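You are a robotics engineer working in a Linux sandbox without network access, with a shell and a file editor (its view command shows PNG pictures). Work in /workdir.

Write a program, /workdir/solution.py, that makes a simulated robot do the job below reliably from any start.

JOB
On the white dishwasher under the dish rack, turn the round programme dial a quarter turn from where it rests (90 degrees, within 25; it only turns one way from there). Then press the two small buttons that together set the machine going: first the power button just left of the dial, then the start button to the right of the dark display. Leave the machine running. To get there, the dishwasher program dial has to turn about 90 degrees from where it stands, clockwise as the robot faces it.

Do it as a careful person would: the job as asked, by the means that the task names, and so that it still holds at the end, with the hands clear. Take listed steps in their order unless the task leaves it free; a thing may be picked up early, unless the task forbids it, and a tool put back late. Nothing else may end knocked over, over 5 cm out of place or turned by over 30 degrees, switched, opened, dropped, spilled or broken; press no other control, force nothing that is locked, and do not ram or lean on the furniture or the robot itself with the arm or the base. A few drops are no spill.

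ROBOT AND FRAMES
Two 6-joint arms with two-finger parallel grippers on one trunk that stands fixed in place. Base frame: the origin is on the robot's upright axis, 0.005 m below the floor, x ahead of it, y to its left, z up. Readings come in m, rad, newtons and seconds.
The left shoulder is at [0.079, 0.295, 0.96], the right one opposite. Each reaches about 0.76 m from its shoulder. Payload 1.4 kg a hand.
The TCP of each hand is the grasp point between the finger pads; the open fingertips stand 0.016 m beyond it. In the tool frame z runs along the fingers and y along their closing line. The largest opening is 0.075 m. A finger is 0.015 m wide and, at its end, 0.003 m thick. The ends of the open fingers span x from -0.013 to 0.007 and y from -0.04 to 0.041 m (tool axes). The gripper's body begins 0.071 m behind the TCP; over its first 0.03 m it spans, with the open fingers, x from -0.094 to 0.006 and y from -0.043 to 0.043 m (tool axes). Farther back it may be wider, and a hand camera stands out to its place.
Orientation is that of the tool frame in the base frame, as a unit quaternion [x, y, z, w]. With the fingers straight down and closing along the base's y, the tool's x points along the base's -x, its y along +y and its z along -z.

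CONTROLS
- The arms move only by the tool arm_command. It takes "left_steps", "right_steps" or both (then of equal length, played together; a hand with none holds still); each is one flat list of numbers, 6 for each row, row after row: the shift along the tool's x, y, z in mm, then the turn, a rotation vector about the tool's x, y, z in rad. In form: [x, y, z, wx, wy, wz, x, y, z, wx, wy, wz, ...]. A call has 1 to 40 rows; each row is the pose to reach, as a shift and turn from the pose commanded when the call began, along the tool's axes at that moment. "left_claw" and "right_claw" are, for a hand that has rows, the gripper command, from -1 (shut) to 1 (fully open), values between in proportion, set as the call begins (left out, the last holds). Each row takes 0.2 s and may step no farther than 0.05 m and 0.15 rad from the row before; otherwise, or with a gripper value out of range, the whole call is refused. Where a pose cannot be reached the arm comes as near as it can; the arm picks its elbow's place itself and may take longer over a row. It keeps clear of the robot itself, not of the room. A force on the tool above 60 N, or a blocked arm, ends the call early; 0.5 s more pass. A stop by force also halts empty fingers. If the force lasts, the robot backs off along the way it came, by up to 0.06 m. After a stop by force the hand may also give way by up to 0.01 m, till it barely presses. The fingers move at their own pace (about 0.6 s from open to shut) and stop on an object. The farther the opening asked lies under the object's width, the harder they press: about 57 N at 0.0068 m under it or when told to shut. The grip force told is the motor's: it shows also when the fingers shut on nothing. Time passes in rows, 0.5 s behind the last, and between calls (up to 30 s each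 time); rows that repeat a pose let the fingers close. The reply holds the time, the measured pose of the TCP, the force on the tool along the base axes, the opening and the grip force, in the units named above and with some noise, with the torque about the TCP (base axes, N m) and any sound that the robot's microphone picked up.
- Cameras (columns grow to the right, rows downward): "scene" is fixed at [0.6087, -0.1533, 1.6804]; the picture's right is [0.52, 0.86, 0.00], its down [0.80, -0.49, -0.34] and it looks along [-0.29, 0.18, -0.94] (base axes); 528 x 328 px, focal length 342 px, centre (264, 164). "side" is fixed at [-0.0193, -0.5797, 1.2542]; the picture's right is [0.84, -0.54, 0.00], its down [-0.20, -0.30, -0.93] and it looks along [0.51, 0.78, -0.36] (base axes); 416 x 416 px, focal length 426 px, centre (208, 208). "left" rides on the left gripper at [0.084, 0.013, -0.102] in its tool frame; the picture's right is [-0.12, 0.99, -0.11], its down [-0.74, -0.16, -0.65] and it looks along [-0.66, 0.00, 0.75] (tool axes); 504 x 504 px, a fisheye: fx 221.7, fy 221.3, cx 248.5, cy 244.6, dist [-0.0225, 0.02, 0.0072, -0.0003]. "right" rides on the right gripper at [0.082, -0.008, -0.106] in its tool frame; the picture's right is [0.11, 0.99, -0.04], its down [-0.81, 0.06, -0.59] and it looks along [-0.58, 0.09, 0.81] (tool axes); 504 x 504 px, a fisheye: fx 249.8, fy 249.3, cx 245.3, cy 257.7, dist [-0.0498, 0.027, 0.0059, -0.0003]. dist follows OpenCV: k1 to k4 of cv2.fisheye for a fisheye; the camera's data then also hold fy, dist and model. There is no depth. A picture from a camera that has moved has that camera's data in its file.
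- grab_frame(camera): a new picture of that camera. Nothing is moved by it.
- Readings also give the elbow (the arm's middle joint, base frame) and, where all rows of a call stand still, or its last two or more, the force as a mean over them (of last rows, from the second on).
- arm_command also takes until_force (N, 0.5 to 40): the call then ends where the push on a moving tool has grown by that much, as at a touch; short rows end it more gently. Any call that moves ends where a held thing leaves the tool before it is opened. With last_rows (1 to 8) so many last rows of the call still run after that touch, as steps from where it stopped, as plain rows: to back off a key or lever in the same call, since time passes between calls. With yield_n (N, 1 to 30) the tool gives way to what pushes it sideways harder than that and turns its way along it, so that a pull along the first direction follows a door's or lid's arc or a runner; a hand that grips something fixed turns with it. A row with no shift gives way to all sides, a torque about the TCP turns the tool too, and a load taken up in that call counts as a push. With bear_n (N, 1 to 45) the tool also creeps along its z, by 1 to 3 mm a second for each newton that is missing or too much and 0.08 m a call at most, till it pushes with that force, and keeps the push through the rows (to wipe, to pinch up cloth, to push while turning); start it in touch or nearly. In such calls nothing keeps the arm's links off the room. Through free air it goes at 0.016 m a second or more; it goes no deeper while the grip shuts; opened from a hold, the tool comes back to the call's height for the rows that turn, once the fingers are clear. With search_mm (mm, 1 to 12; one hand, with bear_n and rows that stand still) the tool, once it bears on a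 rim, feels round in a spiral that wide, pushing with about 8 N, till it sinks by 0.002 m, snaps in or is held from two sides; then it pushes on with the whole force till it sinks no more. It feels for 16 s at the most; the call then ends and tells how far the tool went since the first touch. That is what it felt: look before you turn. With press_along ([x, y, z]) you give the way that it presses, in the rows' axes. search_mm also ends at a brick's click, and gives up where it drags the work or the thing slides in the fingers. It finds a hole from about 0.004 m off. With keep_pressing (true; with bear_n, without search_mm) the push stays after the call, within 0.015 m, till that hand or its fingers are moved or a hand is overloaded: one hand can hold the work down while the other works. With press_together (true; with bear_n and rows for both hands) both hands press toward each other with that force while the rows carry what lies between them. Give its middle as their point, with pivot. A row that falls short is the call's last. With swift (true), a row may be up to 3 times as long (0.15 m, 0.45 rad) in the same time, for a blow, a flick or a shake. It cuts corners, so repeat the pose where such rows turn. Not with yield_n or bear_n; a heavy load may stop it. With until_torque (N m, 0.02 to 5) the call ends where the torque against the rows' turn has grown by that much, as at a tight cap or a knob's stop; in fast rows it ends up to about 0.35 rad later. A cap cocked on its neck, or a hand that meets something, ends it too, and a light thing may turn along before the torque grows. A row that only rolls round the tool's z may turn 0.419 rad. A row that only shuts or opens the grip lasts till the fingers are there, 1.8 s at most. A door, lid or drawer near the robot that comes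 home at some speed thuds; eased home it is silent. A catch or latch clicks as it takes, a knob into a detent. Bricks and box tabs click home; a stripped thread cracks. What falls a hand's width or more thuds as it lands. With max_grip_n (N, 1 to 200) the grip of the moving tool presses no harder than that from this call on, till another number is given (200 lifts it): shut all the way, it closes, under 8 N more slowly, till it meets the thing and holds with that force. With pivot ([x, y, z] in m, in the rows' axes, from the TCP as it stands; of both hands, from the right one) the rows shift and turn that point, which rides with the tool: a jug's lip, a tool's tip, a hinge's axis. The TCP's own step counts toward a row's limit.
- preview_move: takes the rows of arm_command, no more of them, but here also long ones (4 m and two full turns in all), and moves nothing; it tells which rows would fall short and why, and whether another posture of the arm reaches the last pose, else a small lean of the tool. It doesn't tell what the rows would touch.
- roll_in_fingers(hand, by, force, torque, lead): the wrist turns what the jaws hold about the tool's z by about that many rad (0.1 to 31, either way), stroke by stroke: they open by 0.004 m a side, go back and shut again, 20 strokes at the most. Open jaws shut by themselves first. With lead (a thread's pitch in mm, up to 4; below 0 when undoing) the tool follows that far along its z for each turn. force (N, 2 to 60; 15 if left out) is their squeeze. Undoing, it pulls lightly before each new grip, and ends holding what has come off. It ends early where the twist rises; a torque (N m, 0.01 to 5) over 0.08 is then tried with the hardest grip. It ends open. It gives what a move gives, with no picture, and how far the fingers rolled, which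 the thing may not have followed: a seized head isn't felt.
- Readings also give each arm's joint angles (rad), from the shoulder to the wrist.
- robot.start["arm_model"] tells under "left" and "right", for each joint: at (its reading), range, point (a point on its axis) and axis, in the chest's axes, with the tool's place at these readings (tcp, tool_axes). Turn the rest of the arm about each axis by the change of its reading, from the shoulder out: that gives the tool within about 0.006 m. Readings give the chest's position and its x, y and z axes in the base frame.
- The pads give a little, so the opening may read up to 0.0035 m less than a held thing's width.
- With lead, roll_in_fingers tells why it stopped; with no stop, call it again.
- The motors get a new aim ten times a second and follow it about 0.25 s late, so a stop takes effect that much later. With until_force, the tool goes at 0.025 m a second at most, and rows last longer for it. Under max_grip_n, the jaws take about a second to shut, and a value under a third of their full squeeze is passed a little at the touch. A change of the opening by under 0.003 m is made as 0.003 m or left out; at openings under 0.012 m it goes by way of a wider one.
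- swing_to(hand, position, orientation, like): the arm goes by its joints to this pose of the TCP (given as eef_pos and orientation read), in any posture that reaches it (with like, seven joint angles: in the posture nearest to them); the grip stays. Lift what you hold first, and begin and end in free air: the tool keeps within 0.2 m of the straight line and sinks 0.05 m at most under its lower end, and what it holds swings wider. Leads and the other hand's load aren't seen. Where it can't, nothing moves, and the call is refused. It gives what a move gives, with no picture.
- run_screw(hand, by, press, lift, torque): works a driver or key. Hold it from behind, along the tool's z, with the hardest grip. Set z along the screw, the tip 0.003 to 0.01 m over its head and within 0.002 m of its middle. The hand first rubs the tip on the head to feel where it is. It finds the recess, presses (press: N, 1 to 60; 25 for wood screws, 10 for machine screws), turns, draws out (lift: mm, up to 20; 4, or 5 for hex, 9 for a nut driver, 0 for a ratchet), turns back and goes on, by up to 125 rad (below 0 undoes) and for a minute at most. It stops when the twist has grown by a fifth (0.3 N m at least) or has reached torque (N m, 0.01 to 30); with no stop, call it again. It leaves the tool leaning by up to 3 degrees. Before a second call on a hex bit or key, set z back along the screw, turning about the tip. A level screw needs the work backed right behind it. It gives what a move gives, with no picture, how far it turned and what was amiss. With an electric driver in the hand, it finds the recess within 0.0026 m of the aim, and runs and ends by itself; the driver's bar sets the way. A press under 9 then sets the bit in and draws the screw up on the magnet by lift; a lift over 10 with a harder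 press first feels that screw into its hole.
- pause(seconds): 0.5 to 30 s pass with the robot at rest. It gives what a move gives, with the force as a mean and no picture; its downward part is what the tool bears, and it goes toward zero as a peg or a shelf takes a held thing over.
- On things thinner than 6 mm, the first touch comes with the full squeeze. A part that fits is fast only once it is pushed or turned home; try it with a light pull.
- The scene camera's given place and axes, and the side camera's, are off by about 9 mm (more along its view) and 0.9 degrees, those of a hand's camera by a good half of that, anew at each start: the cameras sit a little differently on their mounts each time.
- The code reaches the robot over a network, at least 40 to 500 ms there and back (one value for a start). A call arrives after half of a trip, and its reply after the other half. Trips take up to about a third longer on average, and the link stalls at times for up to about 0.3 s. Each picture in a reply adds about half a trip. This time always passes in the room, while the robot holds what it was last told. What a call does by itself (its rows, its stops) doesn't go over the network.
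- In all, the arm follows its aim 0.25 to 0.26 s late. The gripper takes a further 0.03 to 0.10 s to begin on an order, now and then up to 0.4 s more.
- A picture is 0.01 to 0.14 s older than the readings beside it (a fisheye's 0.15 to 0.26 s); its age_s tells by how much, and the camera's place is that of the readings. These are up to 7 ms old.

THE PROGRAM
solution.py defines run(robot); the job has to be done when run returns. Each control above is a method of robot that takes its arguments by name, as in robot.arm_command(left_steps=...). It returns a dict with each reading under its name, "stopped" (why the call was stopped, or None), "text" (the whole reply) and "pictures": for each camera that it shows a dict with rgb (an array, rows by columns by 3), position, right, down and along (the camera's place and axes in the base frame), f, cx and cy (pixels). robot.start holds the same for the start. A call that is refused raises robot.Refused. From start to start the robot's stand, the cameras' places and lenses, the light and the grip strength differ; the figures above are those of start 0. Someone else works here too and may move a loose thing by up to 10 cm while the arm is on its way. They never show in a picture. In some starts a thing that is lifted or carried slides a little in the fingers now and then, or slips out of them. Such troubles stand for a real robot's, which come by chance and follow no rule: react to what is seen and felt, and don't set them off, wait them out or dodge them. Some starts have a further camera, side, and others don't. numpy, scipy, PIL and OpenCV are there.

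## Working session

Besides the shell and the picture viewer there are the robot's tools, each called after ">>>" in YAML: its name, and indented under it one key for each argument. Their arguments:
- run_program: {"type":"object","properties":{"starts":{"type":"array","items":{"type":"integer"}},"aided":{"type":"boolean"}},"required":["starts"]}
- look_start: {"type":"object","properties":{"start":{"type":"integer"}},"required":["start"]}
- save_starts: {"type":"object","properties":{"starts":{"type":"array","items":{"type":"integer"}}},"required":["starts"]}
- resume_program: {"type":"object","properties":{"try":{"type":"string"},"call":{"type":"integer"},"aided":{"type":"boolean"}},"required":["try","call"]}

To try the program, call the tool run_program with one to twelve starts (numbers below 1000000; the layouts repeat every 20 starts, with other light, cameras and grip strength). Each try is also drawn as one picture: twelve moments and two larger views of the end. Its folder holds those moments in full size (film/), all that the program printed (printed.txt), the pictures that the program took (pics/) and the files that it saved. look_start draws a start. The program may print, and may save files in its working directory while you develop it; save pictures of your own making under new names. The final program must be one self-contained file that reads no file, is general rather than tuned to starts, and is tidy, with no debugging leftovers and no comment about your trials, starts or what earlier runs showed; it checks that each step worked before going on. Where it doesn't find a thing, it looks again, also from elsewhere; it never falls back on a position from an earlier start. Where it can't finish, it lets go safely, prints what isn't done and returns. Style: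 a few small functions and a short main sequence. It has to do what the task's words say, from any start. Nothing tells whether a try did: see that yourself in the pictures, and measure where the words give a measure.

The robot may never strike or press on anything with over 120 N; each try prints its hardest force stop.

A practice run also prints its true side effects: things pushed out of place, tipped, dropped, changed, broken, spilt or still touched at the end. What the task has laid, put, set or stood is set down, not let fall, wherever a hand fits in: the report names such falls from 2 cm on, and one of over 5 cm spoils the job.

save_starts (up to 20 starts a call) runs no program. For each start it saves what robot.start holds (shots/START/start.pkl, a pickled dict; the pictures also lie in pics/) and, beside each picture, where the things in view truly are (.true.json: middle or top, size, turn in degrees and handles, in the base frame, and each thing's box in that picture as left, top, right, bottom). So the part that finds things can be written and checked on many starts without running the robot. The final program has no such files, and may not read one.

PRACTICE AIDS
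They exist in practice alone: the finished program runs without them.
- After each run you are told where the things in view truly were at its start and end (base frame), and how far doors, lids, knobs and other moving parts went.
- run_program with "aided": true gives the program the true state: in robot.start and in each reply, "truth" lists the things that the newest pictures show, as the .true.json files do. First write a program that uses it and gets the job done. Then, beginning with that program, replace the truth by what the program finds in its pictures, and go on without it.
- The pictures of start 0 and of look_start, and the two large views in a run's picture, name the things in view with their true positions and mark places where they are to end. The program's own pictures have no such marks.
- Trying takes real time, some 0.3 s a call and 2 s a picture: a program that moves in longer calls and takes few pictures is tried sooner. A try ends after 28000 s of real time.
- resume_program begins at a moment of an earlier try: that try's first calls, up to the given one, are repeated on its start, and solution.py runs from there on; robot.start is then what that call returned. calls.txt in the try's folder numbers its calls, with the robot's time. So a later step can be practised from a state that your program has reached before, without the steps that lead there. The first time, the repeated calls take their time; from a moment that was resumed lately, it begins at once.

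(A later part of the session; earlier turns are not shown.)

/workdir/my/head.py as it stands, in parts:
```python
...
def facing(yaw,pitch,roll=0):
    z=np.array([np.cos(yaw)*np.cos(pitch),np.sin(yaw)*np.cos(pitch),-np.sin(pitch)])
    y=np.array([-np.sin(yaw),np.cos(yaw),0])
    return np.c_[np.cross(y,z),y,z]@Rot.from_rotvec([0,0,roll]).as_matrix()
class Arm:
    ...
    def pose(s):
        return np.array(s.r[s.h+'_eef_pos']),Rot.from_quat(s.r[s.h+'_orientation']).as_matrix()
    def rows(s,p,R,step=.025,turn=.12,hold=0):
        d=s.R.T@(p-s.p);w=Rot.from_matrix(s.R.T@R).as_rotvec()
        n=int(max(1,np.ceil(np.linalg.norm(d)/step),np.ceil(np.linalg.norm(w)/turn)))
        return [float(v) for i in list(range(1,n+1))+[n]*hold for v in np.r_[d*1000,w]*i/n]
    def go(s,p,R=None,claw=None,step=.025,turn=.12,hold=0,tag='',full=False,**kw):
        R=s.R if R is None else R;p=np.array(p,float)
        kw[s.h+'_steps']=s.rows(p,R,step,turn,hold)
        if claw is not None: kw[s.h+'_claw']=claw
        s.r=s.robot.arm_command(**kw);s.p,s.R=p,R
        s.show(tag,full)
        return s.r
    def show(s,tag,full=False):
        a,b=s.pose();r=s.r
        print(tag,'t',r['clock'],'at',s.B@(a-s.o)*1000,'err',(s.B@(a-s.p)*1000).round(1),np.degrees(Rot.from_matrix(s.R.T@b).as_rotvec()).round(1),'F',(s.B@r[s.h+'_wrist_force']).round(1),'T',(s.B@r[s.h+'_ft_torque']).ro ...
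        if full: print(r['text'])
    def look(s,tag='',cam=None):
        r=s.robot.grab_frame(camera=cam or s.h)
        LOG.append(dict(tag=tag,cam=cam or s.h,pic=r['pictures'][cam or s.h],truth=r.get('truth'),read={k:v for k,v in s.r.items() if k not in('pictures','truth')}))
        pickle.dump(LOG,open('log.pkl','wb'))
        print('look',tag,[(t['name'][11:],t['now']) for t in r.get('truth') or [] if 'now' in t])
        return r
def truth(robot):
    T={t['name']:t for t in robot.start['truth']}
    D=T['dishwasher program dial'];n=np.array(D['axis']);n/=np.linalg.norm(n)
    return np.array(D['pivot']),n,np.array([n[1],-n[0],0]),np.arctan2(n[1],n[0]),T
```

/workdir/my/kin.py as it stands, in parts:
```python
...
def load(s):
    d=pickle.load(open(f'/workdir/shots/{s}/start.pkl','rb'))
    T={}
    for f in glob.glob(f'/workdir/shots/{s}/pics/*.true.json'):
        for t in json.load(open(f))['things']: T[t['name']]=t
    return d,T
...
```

```bash
cd /workdir && ls runs/003_start0 runs/003_start0/pics | head -50; cut -c1-330 runs/003_start0/printed.txt | head -60; cat > my/mont.py <<'E'
import sys,pickle,cv2,numpy as np
def mont(ims,n,out):
    h=max(i.shape[0] for i in ims);w=max(i.shape[1] for i in ims)
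    ims=[cv2.copyMakeBorder(i,0,h-i.shape[0],0,w-i.shape[1],cv2.BORDER_CONSTANT) for i in ims]
    while len(ims)%n: ims.append(ims[0]*0)
    cv2.imwrite(out,np.vstack([np.hstack(ims[i:i+n]) for i in range(0,len(ims),n)]))
if __name__=='__main__':
    L=pickle.load(open(sys.argv[1]+'/log.pkl','rb'))
    ims=[]
    for e in L:
        if len(sys.argv)>2 and e['tag'] not in sys.argv[2:]: continue
        im=e['pic']['rgb'][:,:,::-1]
        im=np.ascontiguousarray(im[::-1,::-1] if e['cam'] in('left','right') else im)
        cv2.putText(im,e['tag'],(5,20),0,.7,(0,255,255),2);ims.append(im)
    mont(ims,min(4,len(ims)),'/workdir/my/m.png')
E
python3 my/mont.py runs/003_start0
```

```text
runs/003_start0:
calls.txt
film
film.png
log.pkl
pics
printed.txt
solution.py

runs/003_start0/pics:
000_left.json
000_left.png
000_right.json
000_right.png
000_scene.json
000_scene.png
000_side.json
000_side.png
006_right.json
006_right.png
008_right.json
008_right.png
011_right.json
011_right.png
013_right.json
013_right.png
016_right.json
016_right.png
018_right.json
018_right.png
021_right.json
021_right.png
023_right.json
023_right.png
027_right.json
027_right.png
029_right.json
029_right.png
lup t 1.5 at [ 331.8  210.1 1026. ] err [-0.7  0.  -6.3] [ 0.  -0.1  0. ] F [-6.1  1.6 -4. ] T [ 0.   -0.02 -0.05] w 0.075 0.0 q [0.274, 0.232, 0.0, 1.381, 1.527, 1.566, 0.274] None {'left hand out of reach, approached as far as the arm can': 'row 4 (row 4: joint 4 at its end (1 is at the shoulder); short by 0.007 m and 0.0 rad)
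clock: 1.5
left_eef_pos: [0.3318, 0.2101, 1.026]
left_orientation: [-0.001, 1.0, -0.003, -0.001]
left_wrist_force: [-6.1, 1.6, -4.0]
left_ft_torque: [0.0, -0.02, -0.05]
left_gripper_width: 0.075
left_grip_force: 0.0
left_joint angles: [0.274, 0.232, 0.0, 1.381, 1.527, 1.566, 0.274]
left_elbow: [0.1379, 0.278, 1.2169]
left hand out of reach, approached as far as the arm can: row 4 (row 4: joint 4 at its end (1 is at the shoulder); short by 0.007 m and 0.0 rad)
right_eef_pos: [0.2596, -0.081, 1.0126]
right_orientation: [-0.001, 1.0, 0.004, -0.001]
right_wrist_force: [-0.5, -0.1, -0.1]
right_ft_torque: [0.02, 0.0, -0.01]
right_gripper_width: 0.075
right_grip_force: 0.0
right_joint angles: [0.728, 0.216, 0.0, 1.457, 1.464, 1.562, 0.726]
right_elbow: [0.117, -0.2489, 1.2179]
left joints allow a turn about the tool's z of: [2.443, -1.745]
chest position: [-0.0001, 0.0, 0.96]
chest axes: [[1.0, 0.0, 0.0], [0.0, 1.0, 0.0], [0.0, 0.0, 1.0]]
lback t 2.7 at [ 312.3  236.1 1031.8] err [ 82.3 -93.9 -48.2] [ 0.1 -0.6 -0.1] F [ 5.7 -2.1  4.5] T [ 0.   -0.06 -0.02] w 0.075 0.1 q [0.209, 0.133, 0.0, 1.477, 1.527, 1.566, 0.213] None {'left hand out of reach, approached as far as the arm can': 'row 2 (row 2: joint 4 at its end (1 is at the shoulder); short by 0.013 m and 0.0
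every row is in reach
obs t 6.5 at [  67.5243   60.9    -218.3052] err [-1.4  2.9  2.2] [ 0.2 -0.4 -0. ] F [-0.8  1.6 -1.4] T [-0.   -0.03  0.01] w 0.075 0.0 q [0.695, 0.009, 0.0, 2.44, -0.283, 1.504, -0.047] None {'left_mean force': [3.34, -1.1, 1.99], 'right_mean force': [-0.98, 0.41, 1.92], "right joints allow a turn about the tool's z of": [2.094
look obs [('program dial', 0.0), ('power button', -0.0), ('start button', -0.0)]
taken
['stopped', 'text', 'taken', 'truth', 'pictures']
mid t 9.4 at [   1.1046   21.     -122.6159] err [ 1.1  1.  -2.6] [ 0.   0.1 -0.2] F [ 2.   2.7 -2.8] T [-0.05  0.05 -0.02] w 0.075 0.2 q [0.909, 0.52, 0.0, 2.292, -0.935, 1.784, 0.063] None {'left_mean force': [3.66, -1.42, 2.07], 'right_mean force': [-1.21, -3.29, 2.01], "right joints allow a turn about the tool's z of": [1.92
look mid [('program dial', 0.0), ('power button', -0.0), ('start button', -0.0), ('door', -0.0)]
pre t 11.7 at [ -2.6666   1.3    -72.1117] err [-2.7  1.3 -2.1] [-0.   0.2  0.3] F [ 0.4  0.7 -3.3] T [-0.05 -0.01  0.  ] w 0.075 0.0 q [0.897, 0.819, 0.0, 2.126, -1.269, 1.778, 0.028] None {'left_mean force': [3.23, -1.28, 1.89], 'right_mean force': [-3.38, -2.55, 4.04], "right joints allow a turn about the tool's z of": [1.92,
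look pre [('program dial', 0.0), ('power button', -0.0), ('start button', -0.0), ('door', -0.0)]
pre2 t 13.6 at [ -1.7731   2.4    -51.9114] err [-1.8  2.4 -1.9] [0.  0.3 0.2] F [-0.2  2.7 -2.7] T [-0.09 -0.01  0.01] w 0.075 0.0 q [0.888, 0.922, 0.0, 2.039, -1.382, 1.775, 0.005] None {'left_mean force': [3.14, -1.35, 1.99], 'right_mean force': [-2.47, -2.31, 3.96], "right joints allow a turn about the tool's z of": [1.92, -
look pre2 [('program dial', 0.0), ('power button', -0.0), ('start button', -0.0), ('door', -0.0)]
roll t 16.9 at [  1.7027   2.2    -49.7162] err [1.7 2.2 0.3] [-0.1 -0.1  0.2] F [ 1.3  2.7 -2.1] T [-0.07  0.05  0.01] w 0.075 0.1 q [0.951, 0.986, 0.0, 1.981, -1.396, 1.831, -0.796] None {'left_mean force': [3.25, -1.4, 2.11], 'right_mean force': [-1.53, -3.38, 3.68], "right joints allow a turn about the tool's z of": [2.793, 
look roll [('program dial', 0.0), ('power button', -0.0), ('start button', -0.0), ('door', -0.0)]
roll2 t 21.4 at [ -1.4987   5.5    -48.2598] err [-1.5  5.5  1.7] [-0.  -0.4 -0.3] F [-0.1  2.8 -1.1] T [-0.09 -0.07 -0.04] w 0.075 0.0 q [0.812, 0.965, 0.0, 2.033, -1.433, 1.702, 0.794] None {'left_mean force': [3.27, -1.24, 1.84], 'right_mean force': [-1.48, -0.36, 3.65], "right joints allow a turn about the tool's z of": [1.2
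look roll2 [('program dial', 0.0), ('power button', -0.0), ('start button', -0.0), ('door', -0.0)]
P t 24.5 at [-63.5278 -14.7    -67.5383] err [ 1.3 -7.7 -2.5] [-0.1  0.7  0.2] F [ 0.7 -1.5  0.4] T [0.   0.04 0.05] w 0.0 40.2 q [1.038, 0.904, 0.0, 2.009, -1.225, 1.92, 0.045] None {'left_mean force': [3.22, -1.32, 2.11], 'right_mean force': [-0.35, -1.49, -2.44], "right joints allow a turn about the tool's z of": [1.92, -1.22
look P [('program dial', 0.0), ('power button', -0.0), ('start button', -0.0), ('door', -0.0)]
P2 t 26.6 at [-69.1847   1.3    -36.5519] err [-4.3  8.3 -1.5] [-0.2 -0.8  0.8] F [ 0.8  2.2 -3.8] T [ 0.1  -0.04  0.1 ] w 0.0 40.6 q [1.026, 0.929, 0.0, 1.868, -1.136, 1.909, 0.044] None {'left_mean force': [3.48, -1.38, 1.7], 'right_mean force': [-3.08, -3.71, 2.59], "right joints allow a turn about the tool's z of": [1.92, -2
look P2 [('program dial', 0.0), ('power button', -0.0), ('start button', -0.0), ('door', -0.0)]
P3 t 28.4 at [-64.1962 -15.7    -75.7775] err [ 0.7 -8.7 -0.7] [ 0.1  1.  -0. ] F [ 0.5 -4.4  3.7] T [-0.13  0.03 -0.01] w 0.0 40.6 q [1.047, 0.89, 0.0, 2.042, -1.236, 1.93, 0.045] None {"right joints allow a turn about the tool's z of": [1.92, -1.047]} []
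S t 32.6 at [302.5399   0.1    -74.1381] err [-1.4  6.1 -0.1] [ 0.3 -0.8  0.1] F [-1.7  2.2 -4.2] T [ 0.04 -0.02 -0.02] w 0.0 40.6 q [0.232, 0.841, 0.0, 1.925, -1.002, 1.328, -0.047] None {'left_mean force': [3.24, -1.33, 2.01], 'right_mean force': [-5.03, -0.99, 3.03], "right joints allow a turn about the tool's z of": [2.094, 
look S [('program dial', 0.0), ('power button', -0.0), ('start button', -0.0), ('door', -0.0)]
S2 t 34.8 at [304.8407   0.4    -35.3206] err [ 0.9  6.4 -1.3] [ 0.2 -0.9 -0.3] F [-1.1  1.4 -4.7] T [ 0.08  0.02 -0.04] w 0.0 40.3 q [0.264, 0.927, 0.0, 1.73, -0.897, 1.356, -0.045] None {'left_mean force': [2.89, -1.37, 1.69], 'right_mean force': [-5.7, -2.27, 3.11], "right joints allow a turn about the tool's z of": [2.094, -
look S2 [('program dial', 0.0), ('power button', -0.0), ('start button', -0.0), ('door', -0.0)]
S3 t 36.7 at [ 302.9902  -12.1    -104.2239] err [-1.  -6.1 -0.2] [0.3 0.7 0.4] F [ 2.2 -2.4  3.8] T [-0.06 -0.04  0.06] w 0.0 40.3 q [0.199, 0.812, 0.0, 2.044, -1.065, 1.297, -0.054] None {"right joints allow a turn about the tool's z of": [2.094, -1.92]} []
```

View /workdir/my/m.png

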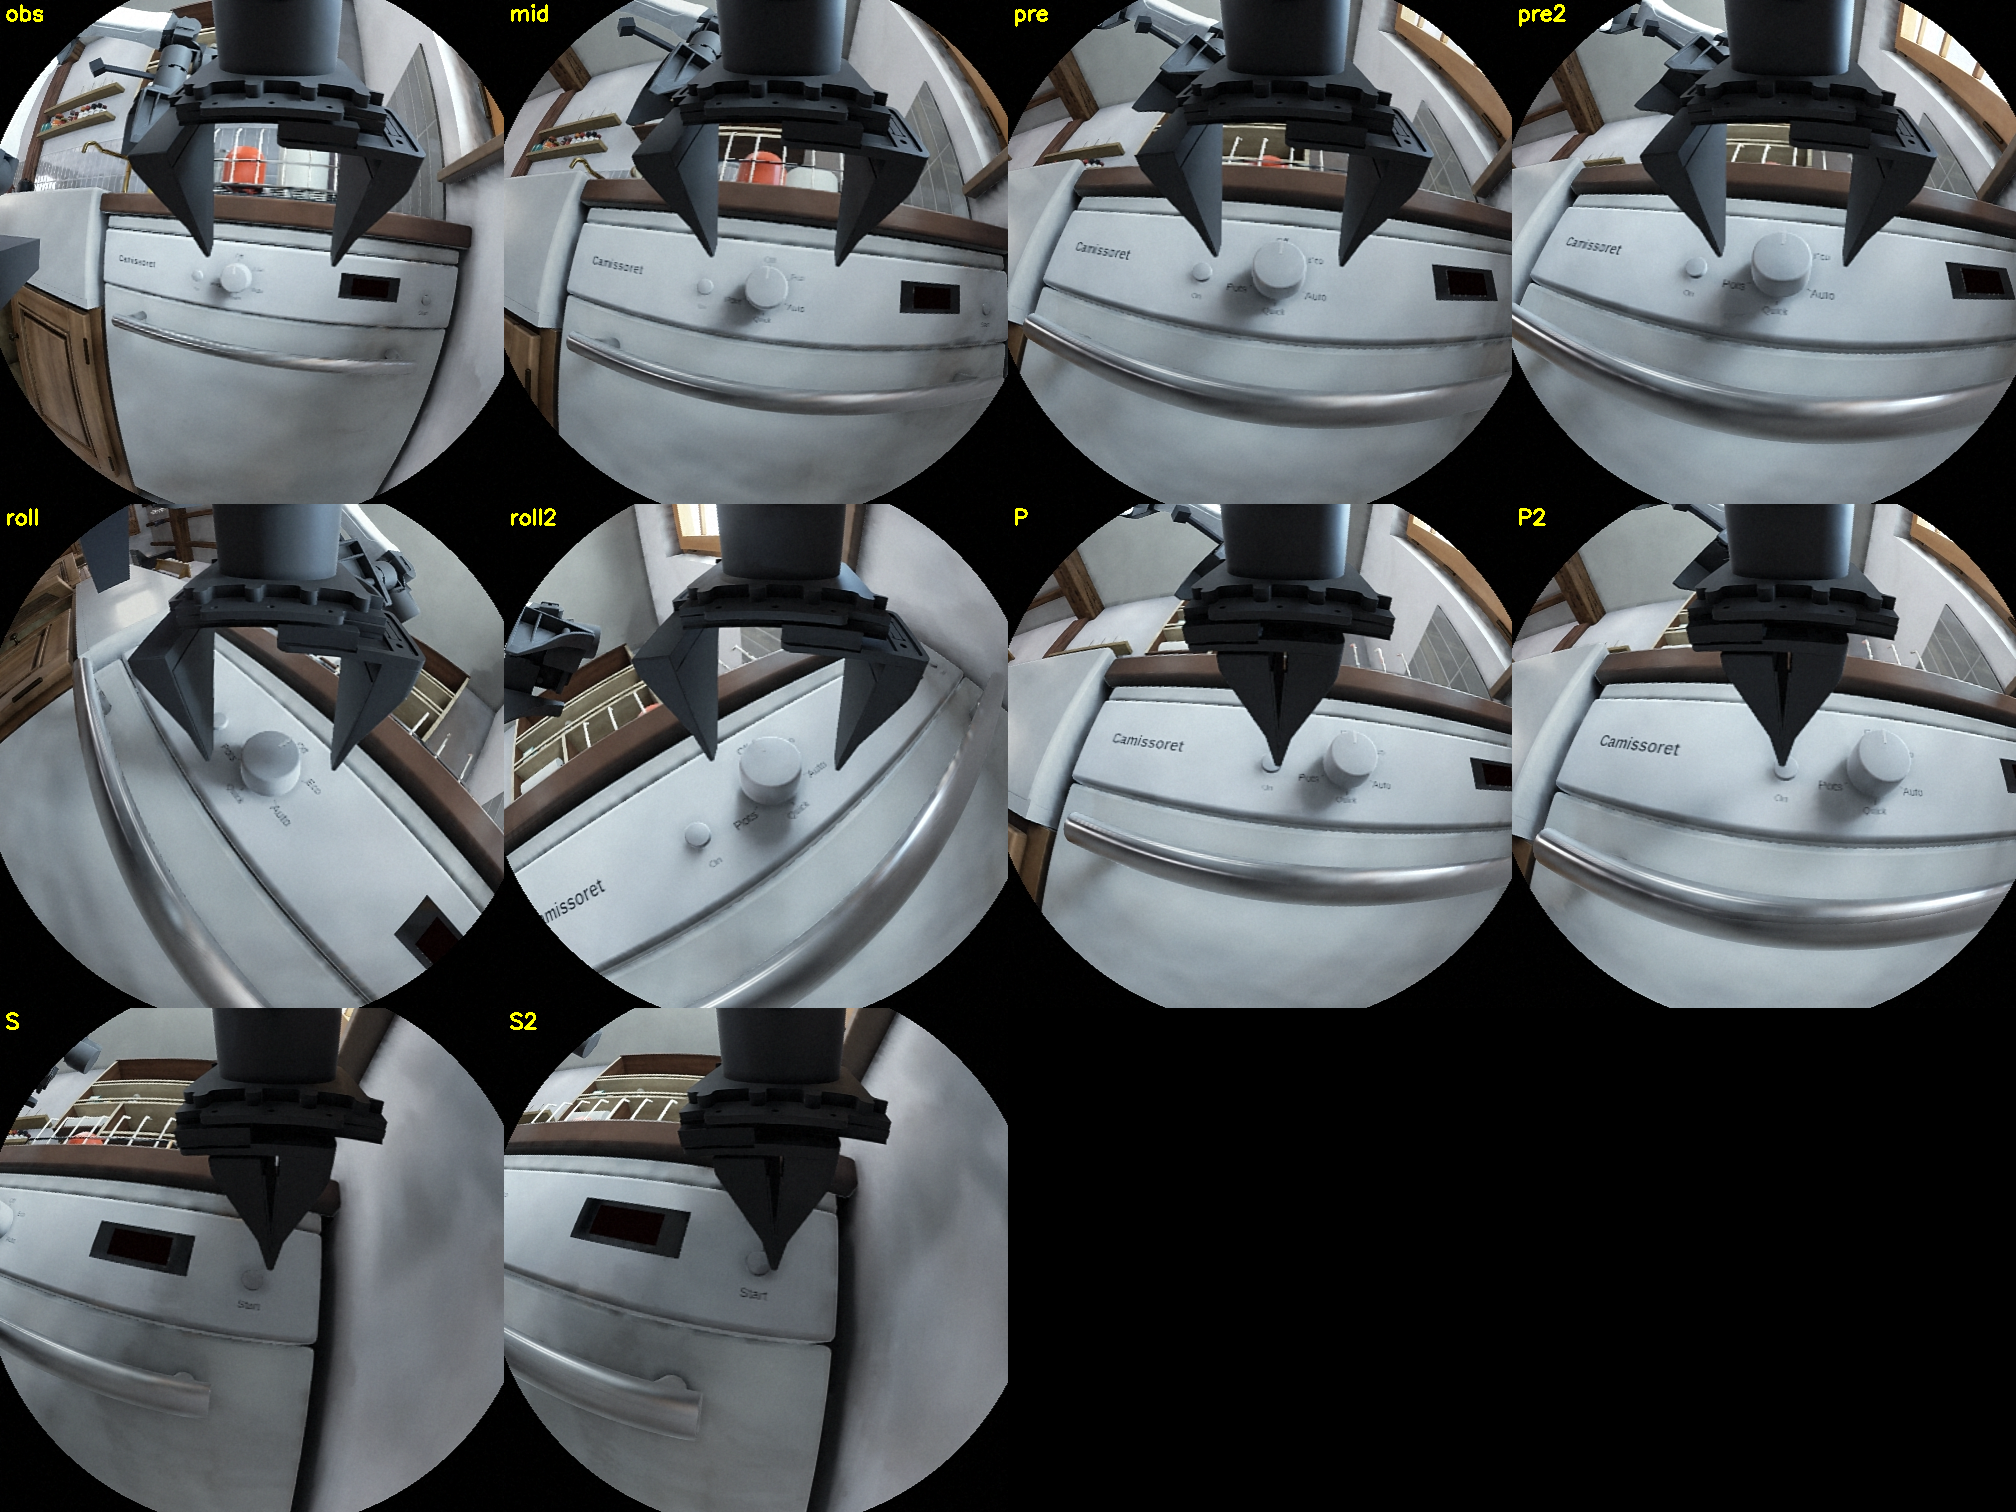

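```bash
cd /workdir && python3 - <<'E'
s=open('my/head.py').read()
s=s.replace("""'q',r[s.h+'_joint angles'],r['stopped'],{k:v for k,v in r.items() if k not in s.robot.start},list(r['pictures']))""","""r['stopped'] or '',{k:v for k,v in r.items() if k not in s.robot.start and 'mean' not in k and 'allow' not in k} or '')
        MOVES.append(dict(tag=tag,h=s.h,p=s.p,R=s.R,r={k:v for k,v in r.items() if k!='pictures'}));pickle.dump(MOVES,open('moves.pkl','wb'))""").replace("LOG=[]","LOG=[];MOVES=[]").replace("'at',s.B@(a-s.o)*1000","'at',(s.B@(a-s.o)*1000).round(1)")
s=s.replace("    def show(","""    def fine(s,p,R=None,tag='',n=3,**kw):
        s.go(p,R,tag=tag,**kw)
        for i in range(n):
            e=p-s.pose()[0]
            if np.linalg.norm(e)<.0015: break
            s.go(s.p+e,tag=tag+'+')
    def show(""")
open('my/head.py','w').write(s)
E
cat my/head.py > solution.py; cat >> solution.py <<'E'
def run(robot):
    pv,n,r,yaw,T=truth(robot);up=np.array([0,0,1.])
    L=Arm(robot,'left');A=Arm(robot,'right');A.B=np.array([r,up,n]);A.o=pv
    L.go([.26,.30,1.08],facing(0,1.25),tag='lback')
    A.go([.36,-.04,.9],facing(.78,.5),tag='obs',hold=1)
    A.look('obs')
    A.go(pv-.12*n+.02*up,facing(yaw,.3),tag='mid',hold=1);A.look('mid')
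    A.fine(pv-.06*n,facing(yaw,0.05,-.8),tag='roll');A.look('roll')
    A.go(A.p+.036*n,tag='in',step=.006)
    A.go(A.p,claw=-1,max_grip_n=25,hold=5,tag='grip');A.look('grip')
    A.go(A.p,A.R@Rot.from_rotvec([0,0,.8]).as_matrix(),turn=.08,tag='turn1');A.look('turn1')
    A.go(A.p,A.R@Rot.from_rotvec([0,0,.8]).as_matrix(),turn=.08,tag='turn2');A.look('turn2')
    A.go(A.p,claw=1,hold=3,tag='open');A.look('open')
    A.go(A.p-.05*n,tag='out');A.look('out')
    P=pv-r*.0765*pv[2]-.004*n-[0,0,.006]
    A.go(P-.06*n,facing(yaw,.15),tag='P',claw=-1)
    A.fine(P-.03*n,tag='P2');A.look('P2')
    A.go(A.p+.04*n,tag='touch',step=.003,until_force=8,full=True);A.look('Ptouch')
    A.p,A.R=A.pose()
    A.go(A.p+.004*n,tag='more',step=.002);A.look('Pmore')
    A.go(P-.07*n,tag='P3');A.look('P3')
    S=pv+r*.361*pv[2]-.004*n-[0,0,.006]
    R=facing(yaw-.3,.2);z=R[:,2]
    A.go(S-.07*z,R,tag='S');A.look('S')
    A.fine(S-.035*z,tag='S2');A.look('S2')
    print(robot.preview_move(right_steps=A.rows(A.p+.04*z,A.R,step=.002))['text'])
    A.go(A.p+.04*z,tag='touch',step=.003,until_force=8);A.look('Stouch')
    A.p,A.R=A.pose()
    A.go(A.p+.004*z,tag='more',step=.002);A.look('Smore')
    A.go(S-.1*z,tag='S3');A.look('S3')
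    print(robot.pause(seconds=3)['text'])
    A.look('end')
E
```

```text
(no output)
```

>>> run_program:
  starts: [0,4]
  aided: true

```text
start 0: the program ran to its end; ended at 64 s after 48 calls; force stops 0; side effects: none; picture: runs/004_start0/film.png
truly, at the start (base frame, m): dishwasher program dial middle [0.477, 0.145, 0.842], turned to 0.0 degrees (shut 0.0, open 240.0); dishwasher power button middle [0.444, 0.201, 0.835], slid to -0.0 (shut 0.0, open 0.002); dishwasher start button middle [0.676, -0.082, 0.835], slid to -0.0 (shut 0.0, open 0.002); red cup middle [0.551, 0.257, 1.042], turned -141.0 degrees; water glass middle [0.564, 0.372, 1.055], turned -141.0 degrees; dish rack middle [0.694, 0.326, 1.042], turned -141.0 degrees; water glass middle [0.643, 0.437, 1.055], turned -141.0 degrees
truly, at the end (base frame, m): dishwasher program dial middle [0.477, 0.145, 0.842], turned to 90.6 degrees (shut 0.0, open 240.0); dishwasher power button middle [0.444, 0.201, 0.835], slid to -0.0 (shut 0.0, open 0.002); dishwasher start button middle [0.676, -0.082, 0.835], slid to -0.0 (shut 0.0, open 0.002); red cup middle [0.551, 0.257, 1.042], turned -141.0 degrees; water glass middle [0.564, 0.372, 1.055], turned -141.0 degrees; water glass middle [0.643, 0.437, 1.055], turned -141.0 degrees; dishwasher door middle [0.544, 0.144, 0.508], turned to -0.0 degrees (shut 0.0, open 88.0); dish rack middle [0.694, 0.326, 1.042], turned -141.0 degrees
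truly, parts that move: dishwasher program dial turns from 0 (shut) to 240 (open) degrees: 0 at the start, 0 to 90.6 on the way, 90.6 at the end; dishwasher power button slides from 0 (shut) to 2 (open) mm: -0 at the start, -0 to 2.2 on the way, -0 at the end; dishwasher start button slides from 0 (shut) to 2 (open) mm: -0 at the start, -0 to -0 on the way, -0 at the end; dishwasher door turns from 0 (shut) to 88 (open) degrees: -0 at the start, -0 to -0 on the way, -0 at the end
4.1] err [-0.8  6.2  2.7] [-0.2 -0.6  0.1] F [-2.4  2.2 -5.9] T [ 0.09  0.   -0.02] w 0.0 10.9  
S2+ t 50.8 at [294.4  -1.7 -35.9] err [-0.2  3.6  3.5] [0.  0.2 0.2] F [-0.1  1.9  0.7] T [-0.11 -0.03  0.04] w 0.0 11.1  
S2+ t 51.8 at [294.2  -1.3 -35.9] err [0.1 1.3 4.4] [0.  0.2 0.2] F [ 0.2 -0.9  2.5] T [-0.01 -0.04  0.05] w 0.0 11.2  
S2+ t 52.9 at [293.4  -4.  -37.9] err [-0.2 -3.6  3.3] [0.  0.4 0.3] F [ 1.  -1.4  3.1] T [-0.05 -0.04  0.08] w 0.0 10.9  
look S2 [('program dial', 90.6), ('power button', -0.0), ('start button', -0.0), ('door', -0.0)]
every row is in reach
touch t 55.2 at [295.   -0.4 -35.7] err [-10.3   7.9 -31.9] [ 0.1 -0.   0.3] F [ 0.9 -1.4  1.7] T [ 0.04 -0.06  0.02] w 0.0 10.3 stopped in row 3 (right hand): the force on the tool changed by as much as was asked; the commanded pose now lies on the row's line, as far along as the tool got {'stopped in row 3 (right hand)': "the force on the tool changed by as much as was asked; the commanded pose now lies on the row's line, as far along as the tool got"}
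look Stouch [('program dial', 90.6), ('power button', -0.0), ('start button', -0.0), ('door', -0.0)]
more t 57.1 at [294.4   1.5 -33.7] err [-1.8  2.7 -1.8] [-0.5 -0.2 -0.1] F [-3.   3.  -7.8] T [ 0.13  0.01 -0.  ] w 0.0 10.7  
look Smore [('program dial', 90.6), ('power button', -0.0), ('start button', -0.0), ('door', -0.0)]
S3 t 59.0 at [275.3   5.3 -97.7] err [ 0.3 -8.6 -0.1] [-0.4  0.9  0. ] F [ 0.6 -4.5  5.1] T [-0.09 -0.04  0.05] w 0.0 11.1  
look S3 [('program dial', 90.6), ('power button', -0.0), ('start button', -0.0), ('door', -0.0)]
clock: 63.4
left_eef_pos: [0.2619, 0.3004, 1.0785]
left_orientation: [0.0, 0.988, 0.005, 0.157]
left_wrist_force: [-0.2, 0.6, 0.0]
left_mean force: [0.12, -0.21, 0.17]
left_ft_torque: [-0.01, 0.03, 0.01]
left_gripper_width: 0.075
left_grip_force: 0.0
left_joint angles: [0.007, -0.302, 0.0, 1.667, 1.461, 1.583, 0.005]
left_elbow: [0.002, 0.3002, 1.212]
right_eef_pos: [0.5856, -0.1219, 0.847]
right_orientation: [-0.149, 0.765, 0.124, 0.614]
right_wrist_force: [3.1, 1.8, -3.5]
right_mean force: [3.12, 1.77, -2.3]
right_ft_torque: [-0.05, 0.06, -0.02]
right_gripper_width: 0.0
right_grip_force: 10.9
right_joint angles: [0.302, 0.735, 0.0, 2.089, -1.035, 1.484, -0.012]
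right_elbow: [0.2481, -0.241, 1.1559]
chest position: [-0.0001, 0.0, 0.96]
chest axes: [[1.0, 0.0, 0.0], [0.0, 1.0, 0.0], [0.0, 0.0, 1.0]]
look end [('program dial', 90.6), ('power button', -0.0), ('start button', -0.0), ('door', -0.0)]

start 4: the program ran to its end; ended at 65 s after 47 calls; force stops 0; side effects: none; picture: runs/004_start4/film.png
truly, at the start (base frame, m): dishwasher program dial middle [0.578, 0.177, 0.744], turned to 0.0 degrees (shut 0.0, open 240.0); dishwasher power button middle [0.544, 0.225, 0.738], slid to -0.0 (shut 0.0, open 0.002); dishwasher start button middle [0.768, -0.01, 0.738], slid to -0.0 (shut 0.0, open 0.002); red cup middle [0.636, 0.281, 0.921], turned -136.0 degrees; water glass middle [0.639, 0.383, 0.933], turned -136.0 degrees; water glass middle [0.705, 0.446, 0.933], turned -136.0 degrees; dish rack middle [0.757, 0.351, 0.922], turned -136.0 degrees
truly, at the end (base frame, m): dishwasher program dial middle [0.578, 0.177, 0.744], turned to 90.7 degrees (shut 0.0, open 240.0); dishwasher power button middle [0.544, 0.225, 0.738], slid to -0.0 (shut 0.0, open 0.002); dishwasher start button middle [0.768, -0.01, 0.738], slid to -0.0 (shut 0.0, open 0.002); dishwasher door middle [0.636, 0.18, 0.449], turned to -0.0 degrees (shut 0.0, open 88.0); red cup middle [0.636, 0.281, 0.921], turned -136.0 degrees; water glass middle [0.639, 0.383, 0.933], turned -136.0 degrees; dish rack middle [0.757, 0.351, 0.922], turned -136.0 degrees
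truly, parts that move: dishwasher program dial turns from 0 (shut) to 240 (open) degrees: 0 at the start, 0 to 90.7 on the way, 90.7 at the end; dishwasher power button slides from 0 (shut) to 2 (open) mm: -0 at the start, -0 to -0 on the way, -0 at the end; dishwasher start button slides from 0 (shut) to 2 (open) mm: -0 at the start, -0 to -0 on the way, -0 at the end; dishwasher door turns from 0 (shut) to 88 (open) degrees: -0 at the start, -0 to -0 on the way, -0 at the end
3 -6.8] T [ 0.02  0.02 -0.01] w 0.0 16.5  
S2+ t 52.3 at [257.7  -2.1 -37.7] err [ 2.4  5.6 -1.7] [-0. -0.  0.] F [-3.   3.6 -7.8] T [-0.03  0.07 -0.03] w 0.0 16.5  
S2+ t 53.4 at [257.6  -1.8 -37.6] err [ 1.6  2.9 -2.5] [-0. -0.  0.] F [-0.7  0.9 -3.3] T [0.01 0.02 0.  ] w 0.0 16.6  
look S2 [('program dial', 90.7), ('power button', -0.0), ('start button', -0.0), ('door', -0.0)]
right hand would fall short: row 10, 11, 12, 13, 14, 15, 16, 17, 18, 19, 20, 21 (row 10: the arm is stretched; short by 0.004 m and 0.0 rad; no clear posture reaches the last pose from here)
touch t 55.5 at [258.7  -1.7 -37.4] err [ -8.9  10.9 -39.8] [-0.  -0.1  0. ] F [ 1.1 -1.5  2.7] T [-0.01  0.05  0.01] w 0.0 15.8 stopped in row 2 (right hand): the force on the tool changed by as much as was asked; the commanded pose now lies on the row's line, as far along as the tool got {'stopped in row 2 (right hand)': "the force on the tool changed by as much as was asked; the commanded pose now lies on the row's line, as far along as the tool got"}
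look Stouch [('program dial', 90.7), ('power button', -0.0), ('start button', -0.0), ('door', -0.0)]
more t 57.6 at [261.1   6.1 -33.1] err [1.2 8.6 0.6] [ 0.  -0.8 -0.2] F [ -6.1   6.  -15.5] T [ 0.13 -0.03 -0.  ] w 0.0 16.2  
look Smore [('program dial', 90.7), ('power button', -0.0), ('start button', -0.0), ('door', -0.0)]
S3 t 59.6 at [236.5  10.1 -98. ] err [-3.1 -3.8 -0.4] [0.1 0.3 0.2] F [ 2.6 -4.9  6.4] T [-0.01 -0.05  0.05] w 0.0 16.6  
look S3 [('program dial', 90.7), ('power button', -0.0), ('start button', -0.0), ('door', -0.0)]
clock: 64.0
left_eef_pos: [0.2606, 0.2983, 1.0777]
left_orientation: [-0.003, 0.988, 0.004, 0.156]
left_wrist_force: [-0.3, -0.4, -0.3]
left_mean force: [-0.14, -0.42, -0.13]
left_ft_torque: [0.02, 0.03, 0.0]
left_gripper_width: 0.075
left_grip_force: 0.1
left_joint angles: [0.014, -0.307, 0.0, 1.674, 1.461, 1.583, 0.017]
left_elbow: [0.0001, 0.3011, 1.2122]
right_eef_pos: [0.6769, -0.0539, 0.7517]
right_orientation: [-0.177, 0.756, 0.145, 0.613]
right_wrist_force: [3.8, 1.6, -1.9]
right_mean force: [3.64, 1.84, -2.5]
right_ft_torque: [-0.03, 0.06, -0.06]
right_gripper_width: 0.0
right_grip_force: 16.8
right_joint angles: [0.354, 1.283, 0.0, 1.382, -0.887, 1.464, -0.019]
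right_elbow: [0.316, -0.205, 1.0349]
chest position: [0.0001, 0.0002, 0.9602]
chest axes: [[1.0, 0.0, 0.0], [0.0, 1.0, 0.0], [0.0, 0.0, 1.0]]
look end [('program dial', 90.7), ('power button', -0.0), ('start button', -0.0), ('door', -0.0)]
```

```bash
cd /workdir && grep -v '^left\|^right\|^chest' runs/004_start0/printed.txt | cut -c1-170 | sed -n 6,42p; python3 my/mont.py runs/004_start0 grip turn2 out P2 Ptouch Pmore P3 S
```

```text
roll t 10.8 at [  2.4   2.6 -61.5] err [ 2.4  2.6 -1.5] [0.4 0.6 0.3] F [ 1.6  3.8 -3.3] T [-0.07  0.01  0.02] w 0.075 0.1  
roll+ t 12.0 at [ -0.1  -1.4 -59.3] err [ 2.3  1.2 -0.9] [0.2 0.5 0.4] F [ 0.8  2.8 -2.2] T [-0.06  0.    0.02] w 0.075 0.1  
roll+ t 13.0 at [ -0.   -1.1 -59.3] err [ 2.2  0.1 -0.1] [0.2 0.5 0.4] F [ 0.4  1.5 -2.2] T [-0.02 -0.01  0.03] w 0.075 0.1  
look roll [('program dial', 0.0), ('power button', -0.0), ('start button', -0.0), ('door', -0.0)]
in t 15.6 at [ -2.9   5.2 -23.9] err [-0.6  6.4 -0.7] [ 0.8 -0.5  0.6] F [ 2.3  5.2 -6.3] T [ 0.09 -0.08  0.05] w 0.075 0.1  
grip t 19.4 at [ -0.4   5.3 -22.9] err [1.9 6.5 0.2] [ 0.9 -0.5  0.1] F [ 0.6  2.1 -3.2] T [0.08 0.1  0.06] w 0.0422 22.3  
look grip [('program dial', 0.0), ('power button', -0.0), ('start button', -0.0), ('door', -0.0)]
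turn1 t 22.7 at [ -2.4   5.  -22.6] err [-0.2  6.2  0.6] [-0.3 -1.6 -1. ] F [ 0.6  0.9 -1.9] T [-0.1   0.34 -0.1 ] w 0.0424 22.8  
look turn1 [('program dial', 44.7), ('power button', -0.0), ('start button', -0.0), ('door', -0.0)]
turn2 t 26.1 at [ -5.    6.6 -23.8] err [-2.7  7.8 -0.7] [-1.7  0.  -1.3] F [ 0.7  1.6 -3.9] T [ 0.56  0.44 -0.11] w 0.0424 23.1  {'heard': 'click'}
look turn2 [('program dial', 90.5), ('power button', -0.0), ('start button', -0.0), ('door', -0.0)]
open t 28.4 at [ -3.7   5.7 -23.7] err [-1.5  6.9 -0.5] [-1.2 -0.2 -0.4] F [ 0.6  1.8 -2. ] T [ 0.08  0.07 -0.06] w 0.075 0.0  
look open [('program dial', 90.6), ('power button', -0.0), ('start button', -0.0), ('door', -0.0)]
out t 30.1 at [  0.2  -8.9 -74.2] err [ 2.5 -7.7 -1.1] [ 0.4  0.6 -0.6] F [ 1.1 -3.4  3.1] T [-0.15  0.04 -0.1 ] w 0.075 0.1  
look out [('program dial', 90.6), ('power button', -0.0), ('start button', -0.0), ('door', -0.0)]
P t 32.9 at [-61.8 -12.8 -66.2] err [ 2.6 -6.8 -2.2] [0.1 0.6 0.2] F [ 1.7  0.5 -4.5] T [-0.02  0.07  0.09] w 0.039 0.0  
P2 t 34.2 at [-66.3  -0.4 -35.9] err [-1.9  5.6 -1.9] [-0.3 -0.6  0.3] F [ 0.2  2.6 -5. ] T [-0.01 -0.01 -0.07] w 0.011 0.0  
P2+ t 35.3 at [-64.2  -8.1 -34.1] err [-1.7  3.5 -2. ] [-0.1 -0.2  0.1] F [ 2.1  2.8 -4.7] T [-0.06 -0.05 -0.03] w 0.0 11.1  
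P2+ t 36.3 at [-64.1  -7.9 -34. ] err [-1.4  1.6 -2. ] [-0.1 -0.2  0.1] F [ 0.7  1.6 -2.3] T [ 0.02 -0.06 -0.01] w 0.0 10.6  
P2+ t 37.4 at [-64.1  -7.7 -34. ] err [-1.1 -0.1 -1.9] [-0.1 -0.2  0.1] F [ 0.1  0.7 -2.2] T [ 0.01 -0.07  0.03] w 0.0 10.9  
look P2 [('program dial', 90.6), ('power button', -0.0), ('start button', -0.0), ('door', -0.0)]
touch t 40.0 at [-66.3  -1.  -20.2] err [ -3.2   6.6 -28.2] [-0.1 -0.8  0.4] F [-0.5  0.8 -1.4] T [ 0.08 -0.08  0.03] w 0.0 10.5 stopped in row 7 (right hand): the force 
clock: 40.0
heard: click
stopped in row 7 (right hand): the force on the tool changed by as much as was asked; the commanded pose now lies on the row's line, as far along as the tool got
look Ptouch [('program dial', 90.6), ('power button', 0.0022), ('start button', -0.0), ('door', -0.0)]
more t 42.0 at [-65.9  -1.4 -19.9] err [ 0.4 -0.4 -3.7] [-0.1  0.2 -0. ] F [ 2.5  3.1 -8.8] T [-0.04  0.04 -0.03] w 0.0 10.4  
look Pmore [('program dial', 90.6), ('power button', 0.0022), ('start button', -0.0), ('door', -0.0)]
P3 t 43.9 at [-62.1 -14.5 -73. ] err [ 2.4 -8.5  1. ] [-0.3  1.  -0.5] F [-2.4 -3.6  5. ] T [-0.1   0.01 -0.06] w 0.0 10.5  
look P3 [('program dial', 90.6), ('power button', -0.0), ('start button', -0.0), ('door', -0.0)]
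S t 48.0 at [282.1  14.8 -66.6] err [-1.6  6.9  3. ] [-0.  -0.6  0.1] F [-2.6  2.3 -5.5] T [ 0.07 -0.09 -0.03] w 0.0 10.9  
look S [('program dial', 90.6), ('power button', -0.0), ('start button', -0.0), ('door', -0.0)]
S2 t 49.8 at [293.1   7.2 -34.1] err [-0.8  6.2  2.7] [-0.2 -0.6  0.1] F [-2.4  2.2 -5.9] T [ 0.09  0.   -0.02] w 0.0 10.9  
S2+ t 50.8 at [294.4  -1.7 -35.9] err [-0.2  3.6  3.5] [0.  0.2 0.2] F [-0.1  1.9  0.7] T [-0.11 -0.03  0.04] w 0.0 11.1  
S2+ t 51.8 at [294.2  -1.3 -35.9] err [0.1 1.3 4.4] [0.  0.2 0.2] F [ 0.2 -0.9  2.5] T [-0.01 -0.04  0.05] w 0.0 11.2  
S2+ t 52.9 at [293.4  -4.  -37.9] err [-0.2 -3.6  3.3] [0.  0.4 0.3] F [ 1.  -1.4  3.1] T [-0.05 -0.04  0.08] w 0.0 10.9  
look S2 [('program dial', 90.6), ('power button', -0.0), ('start button', -0.0), ('door', -0.0)]
```

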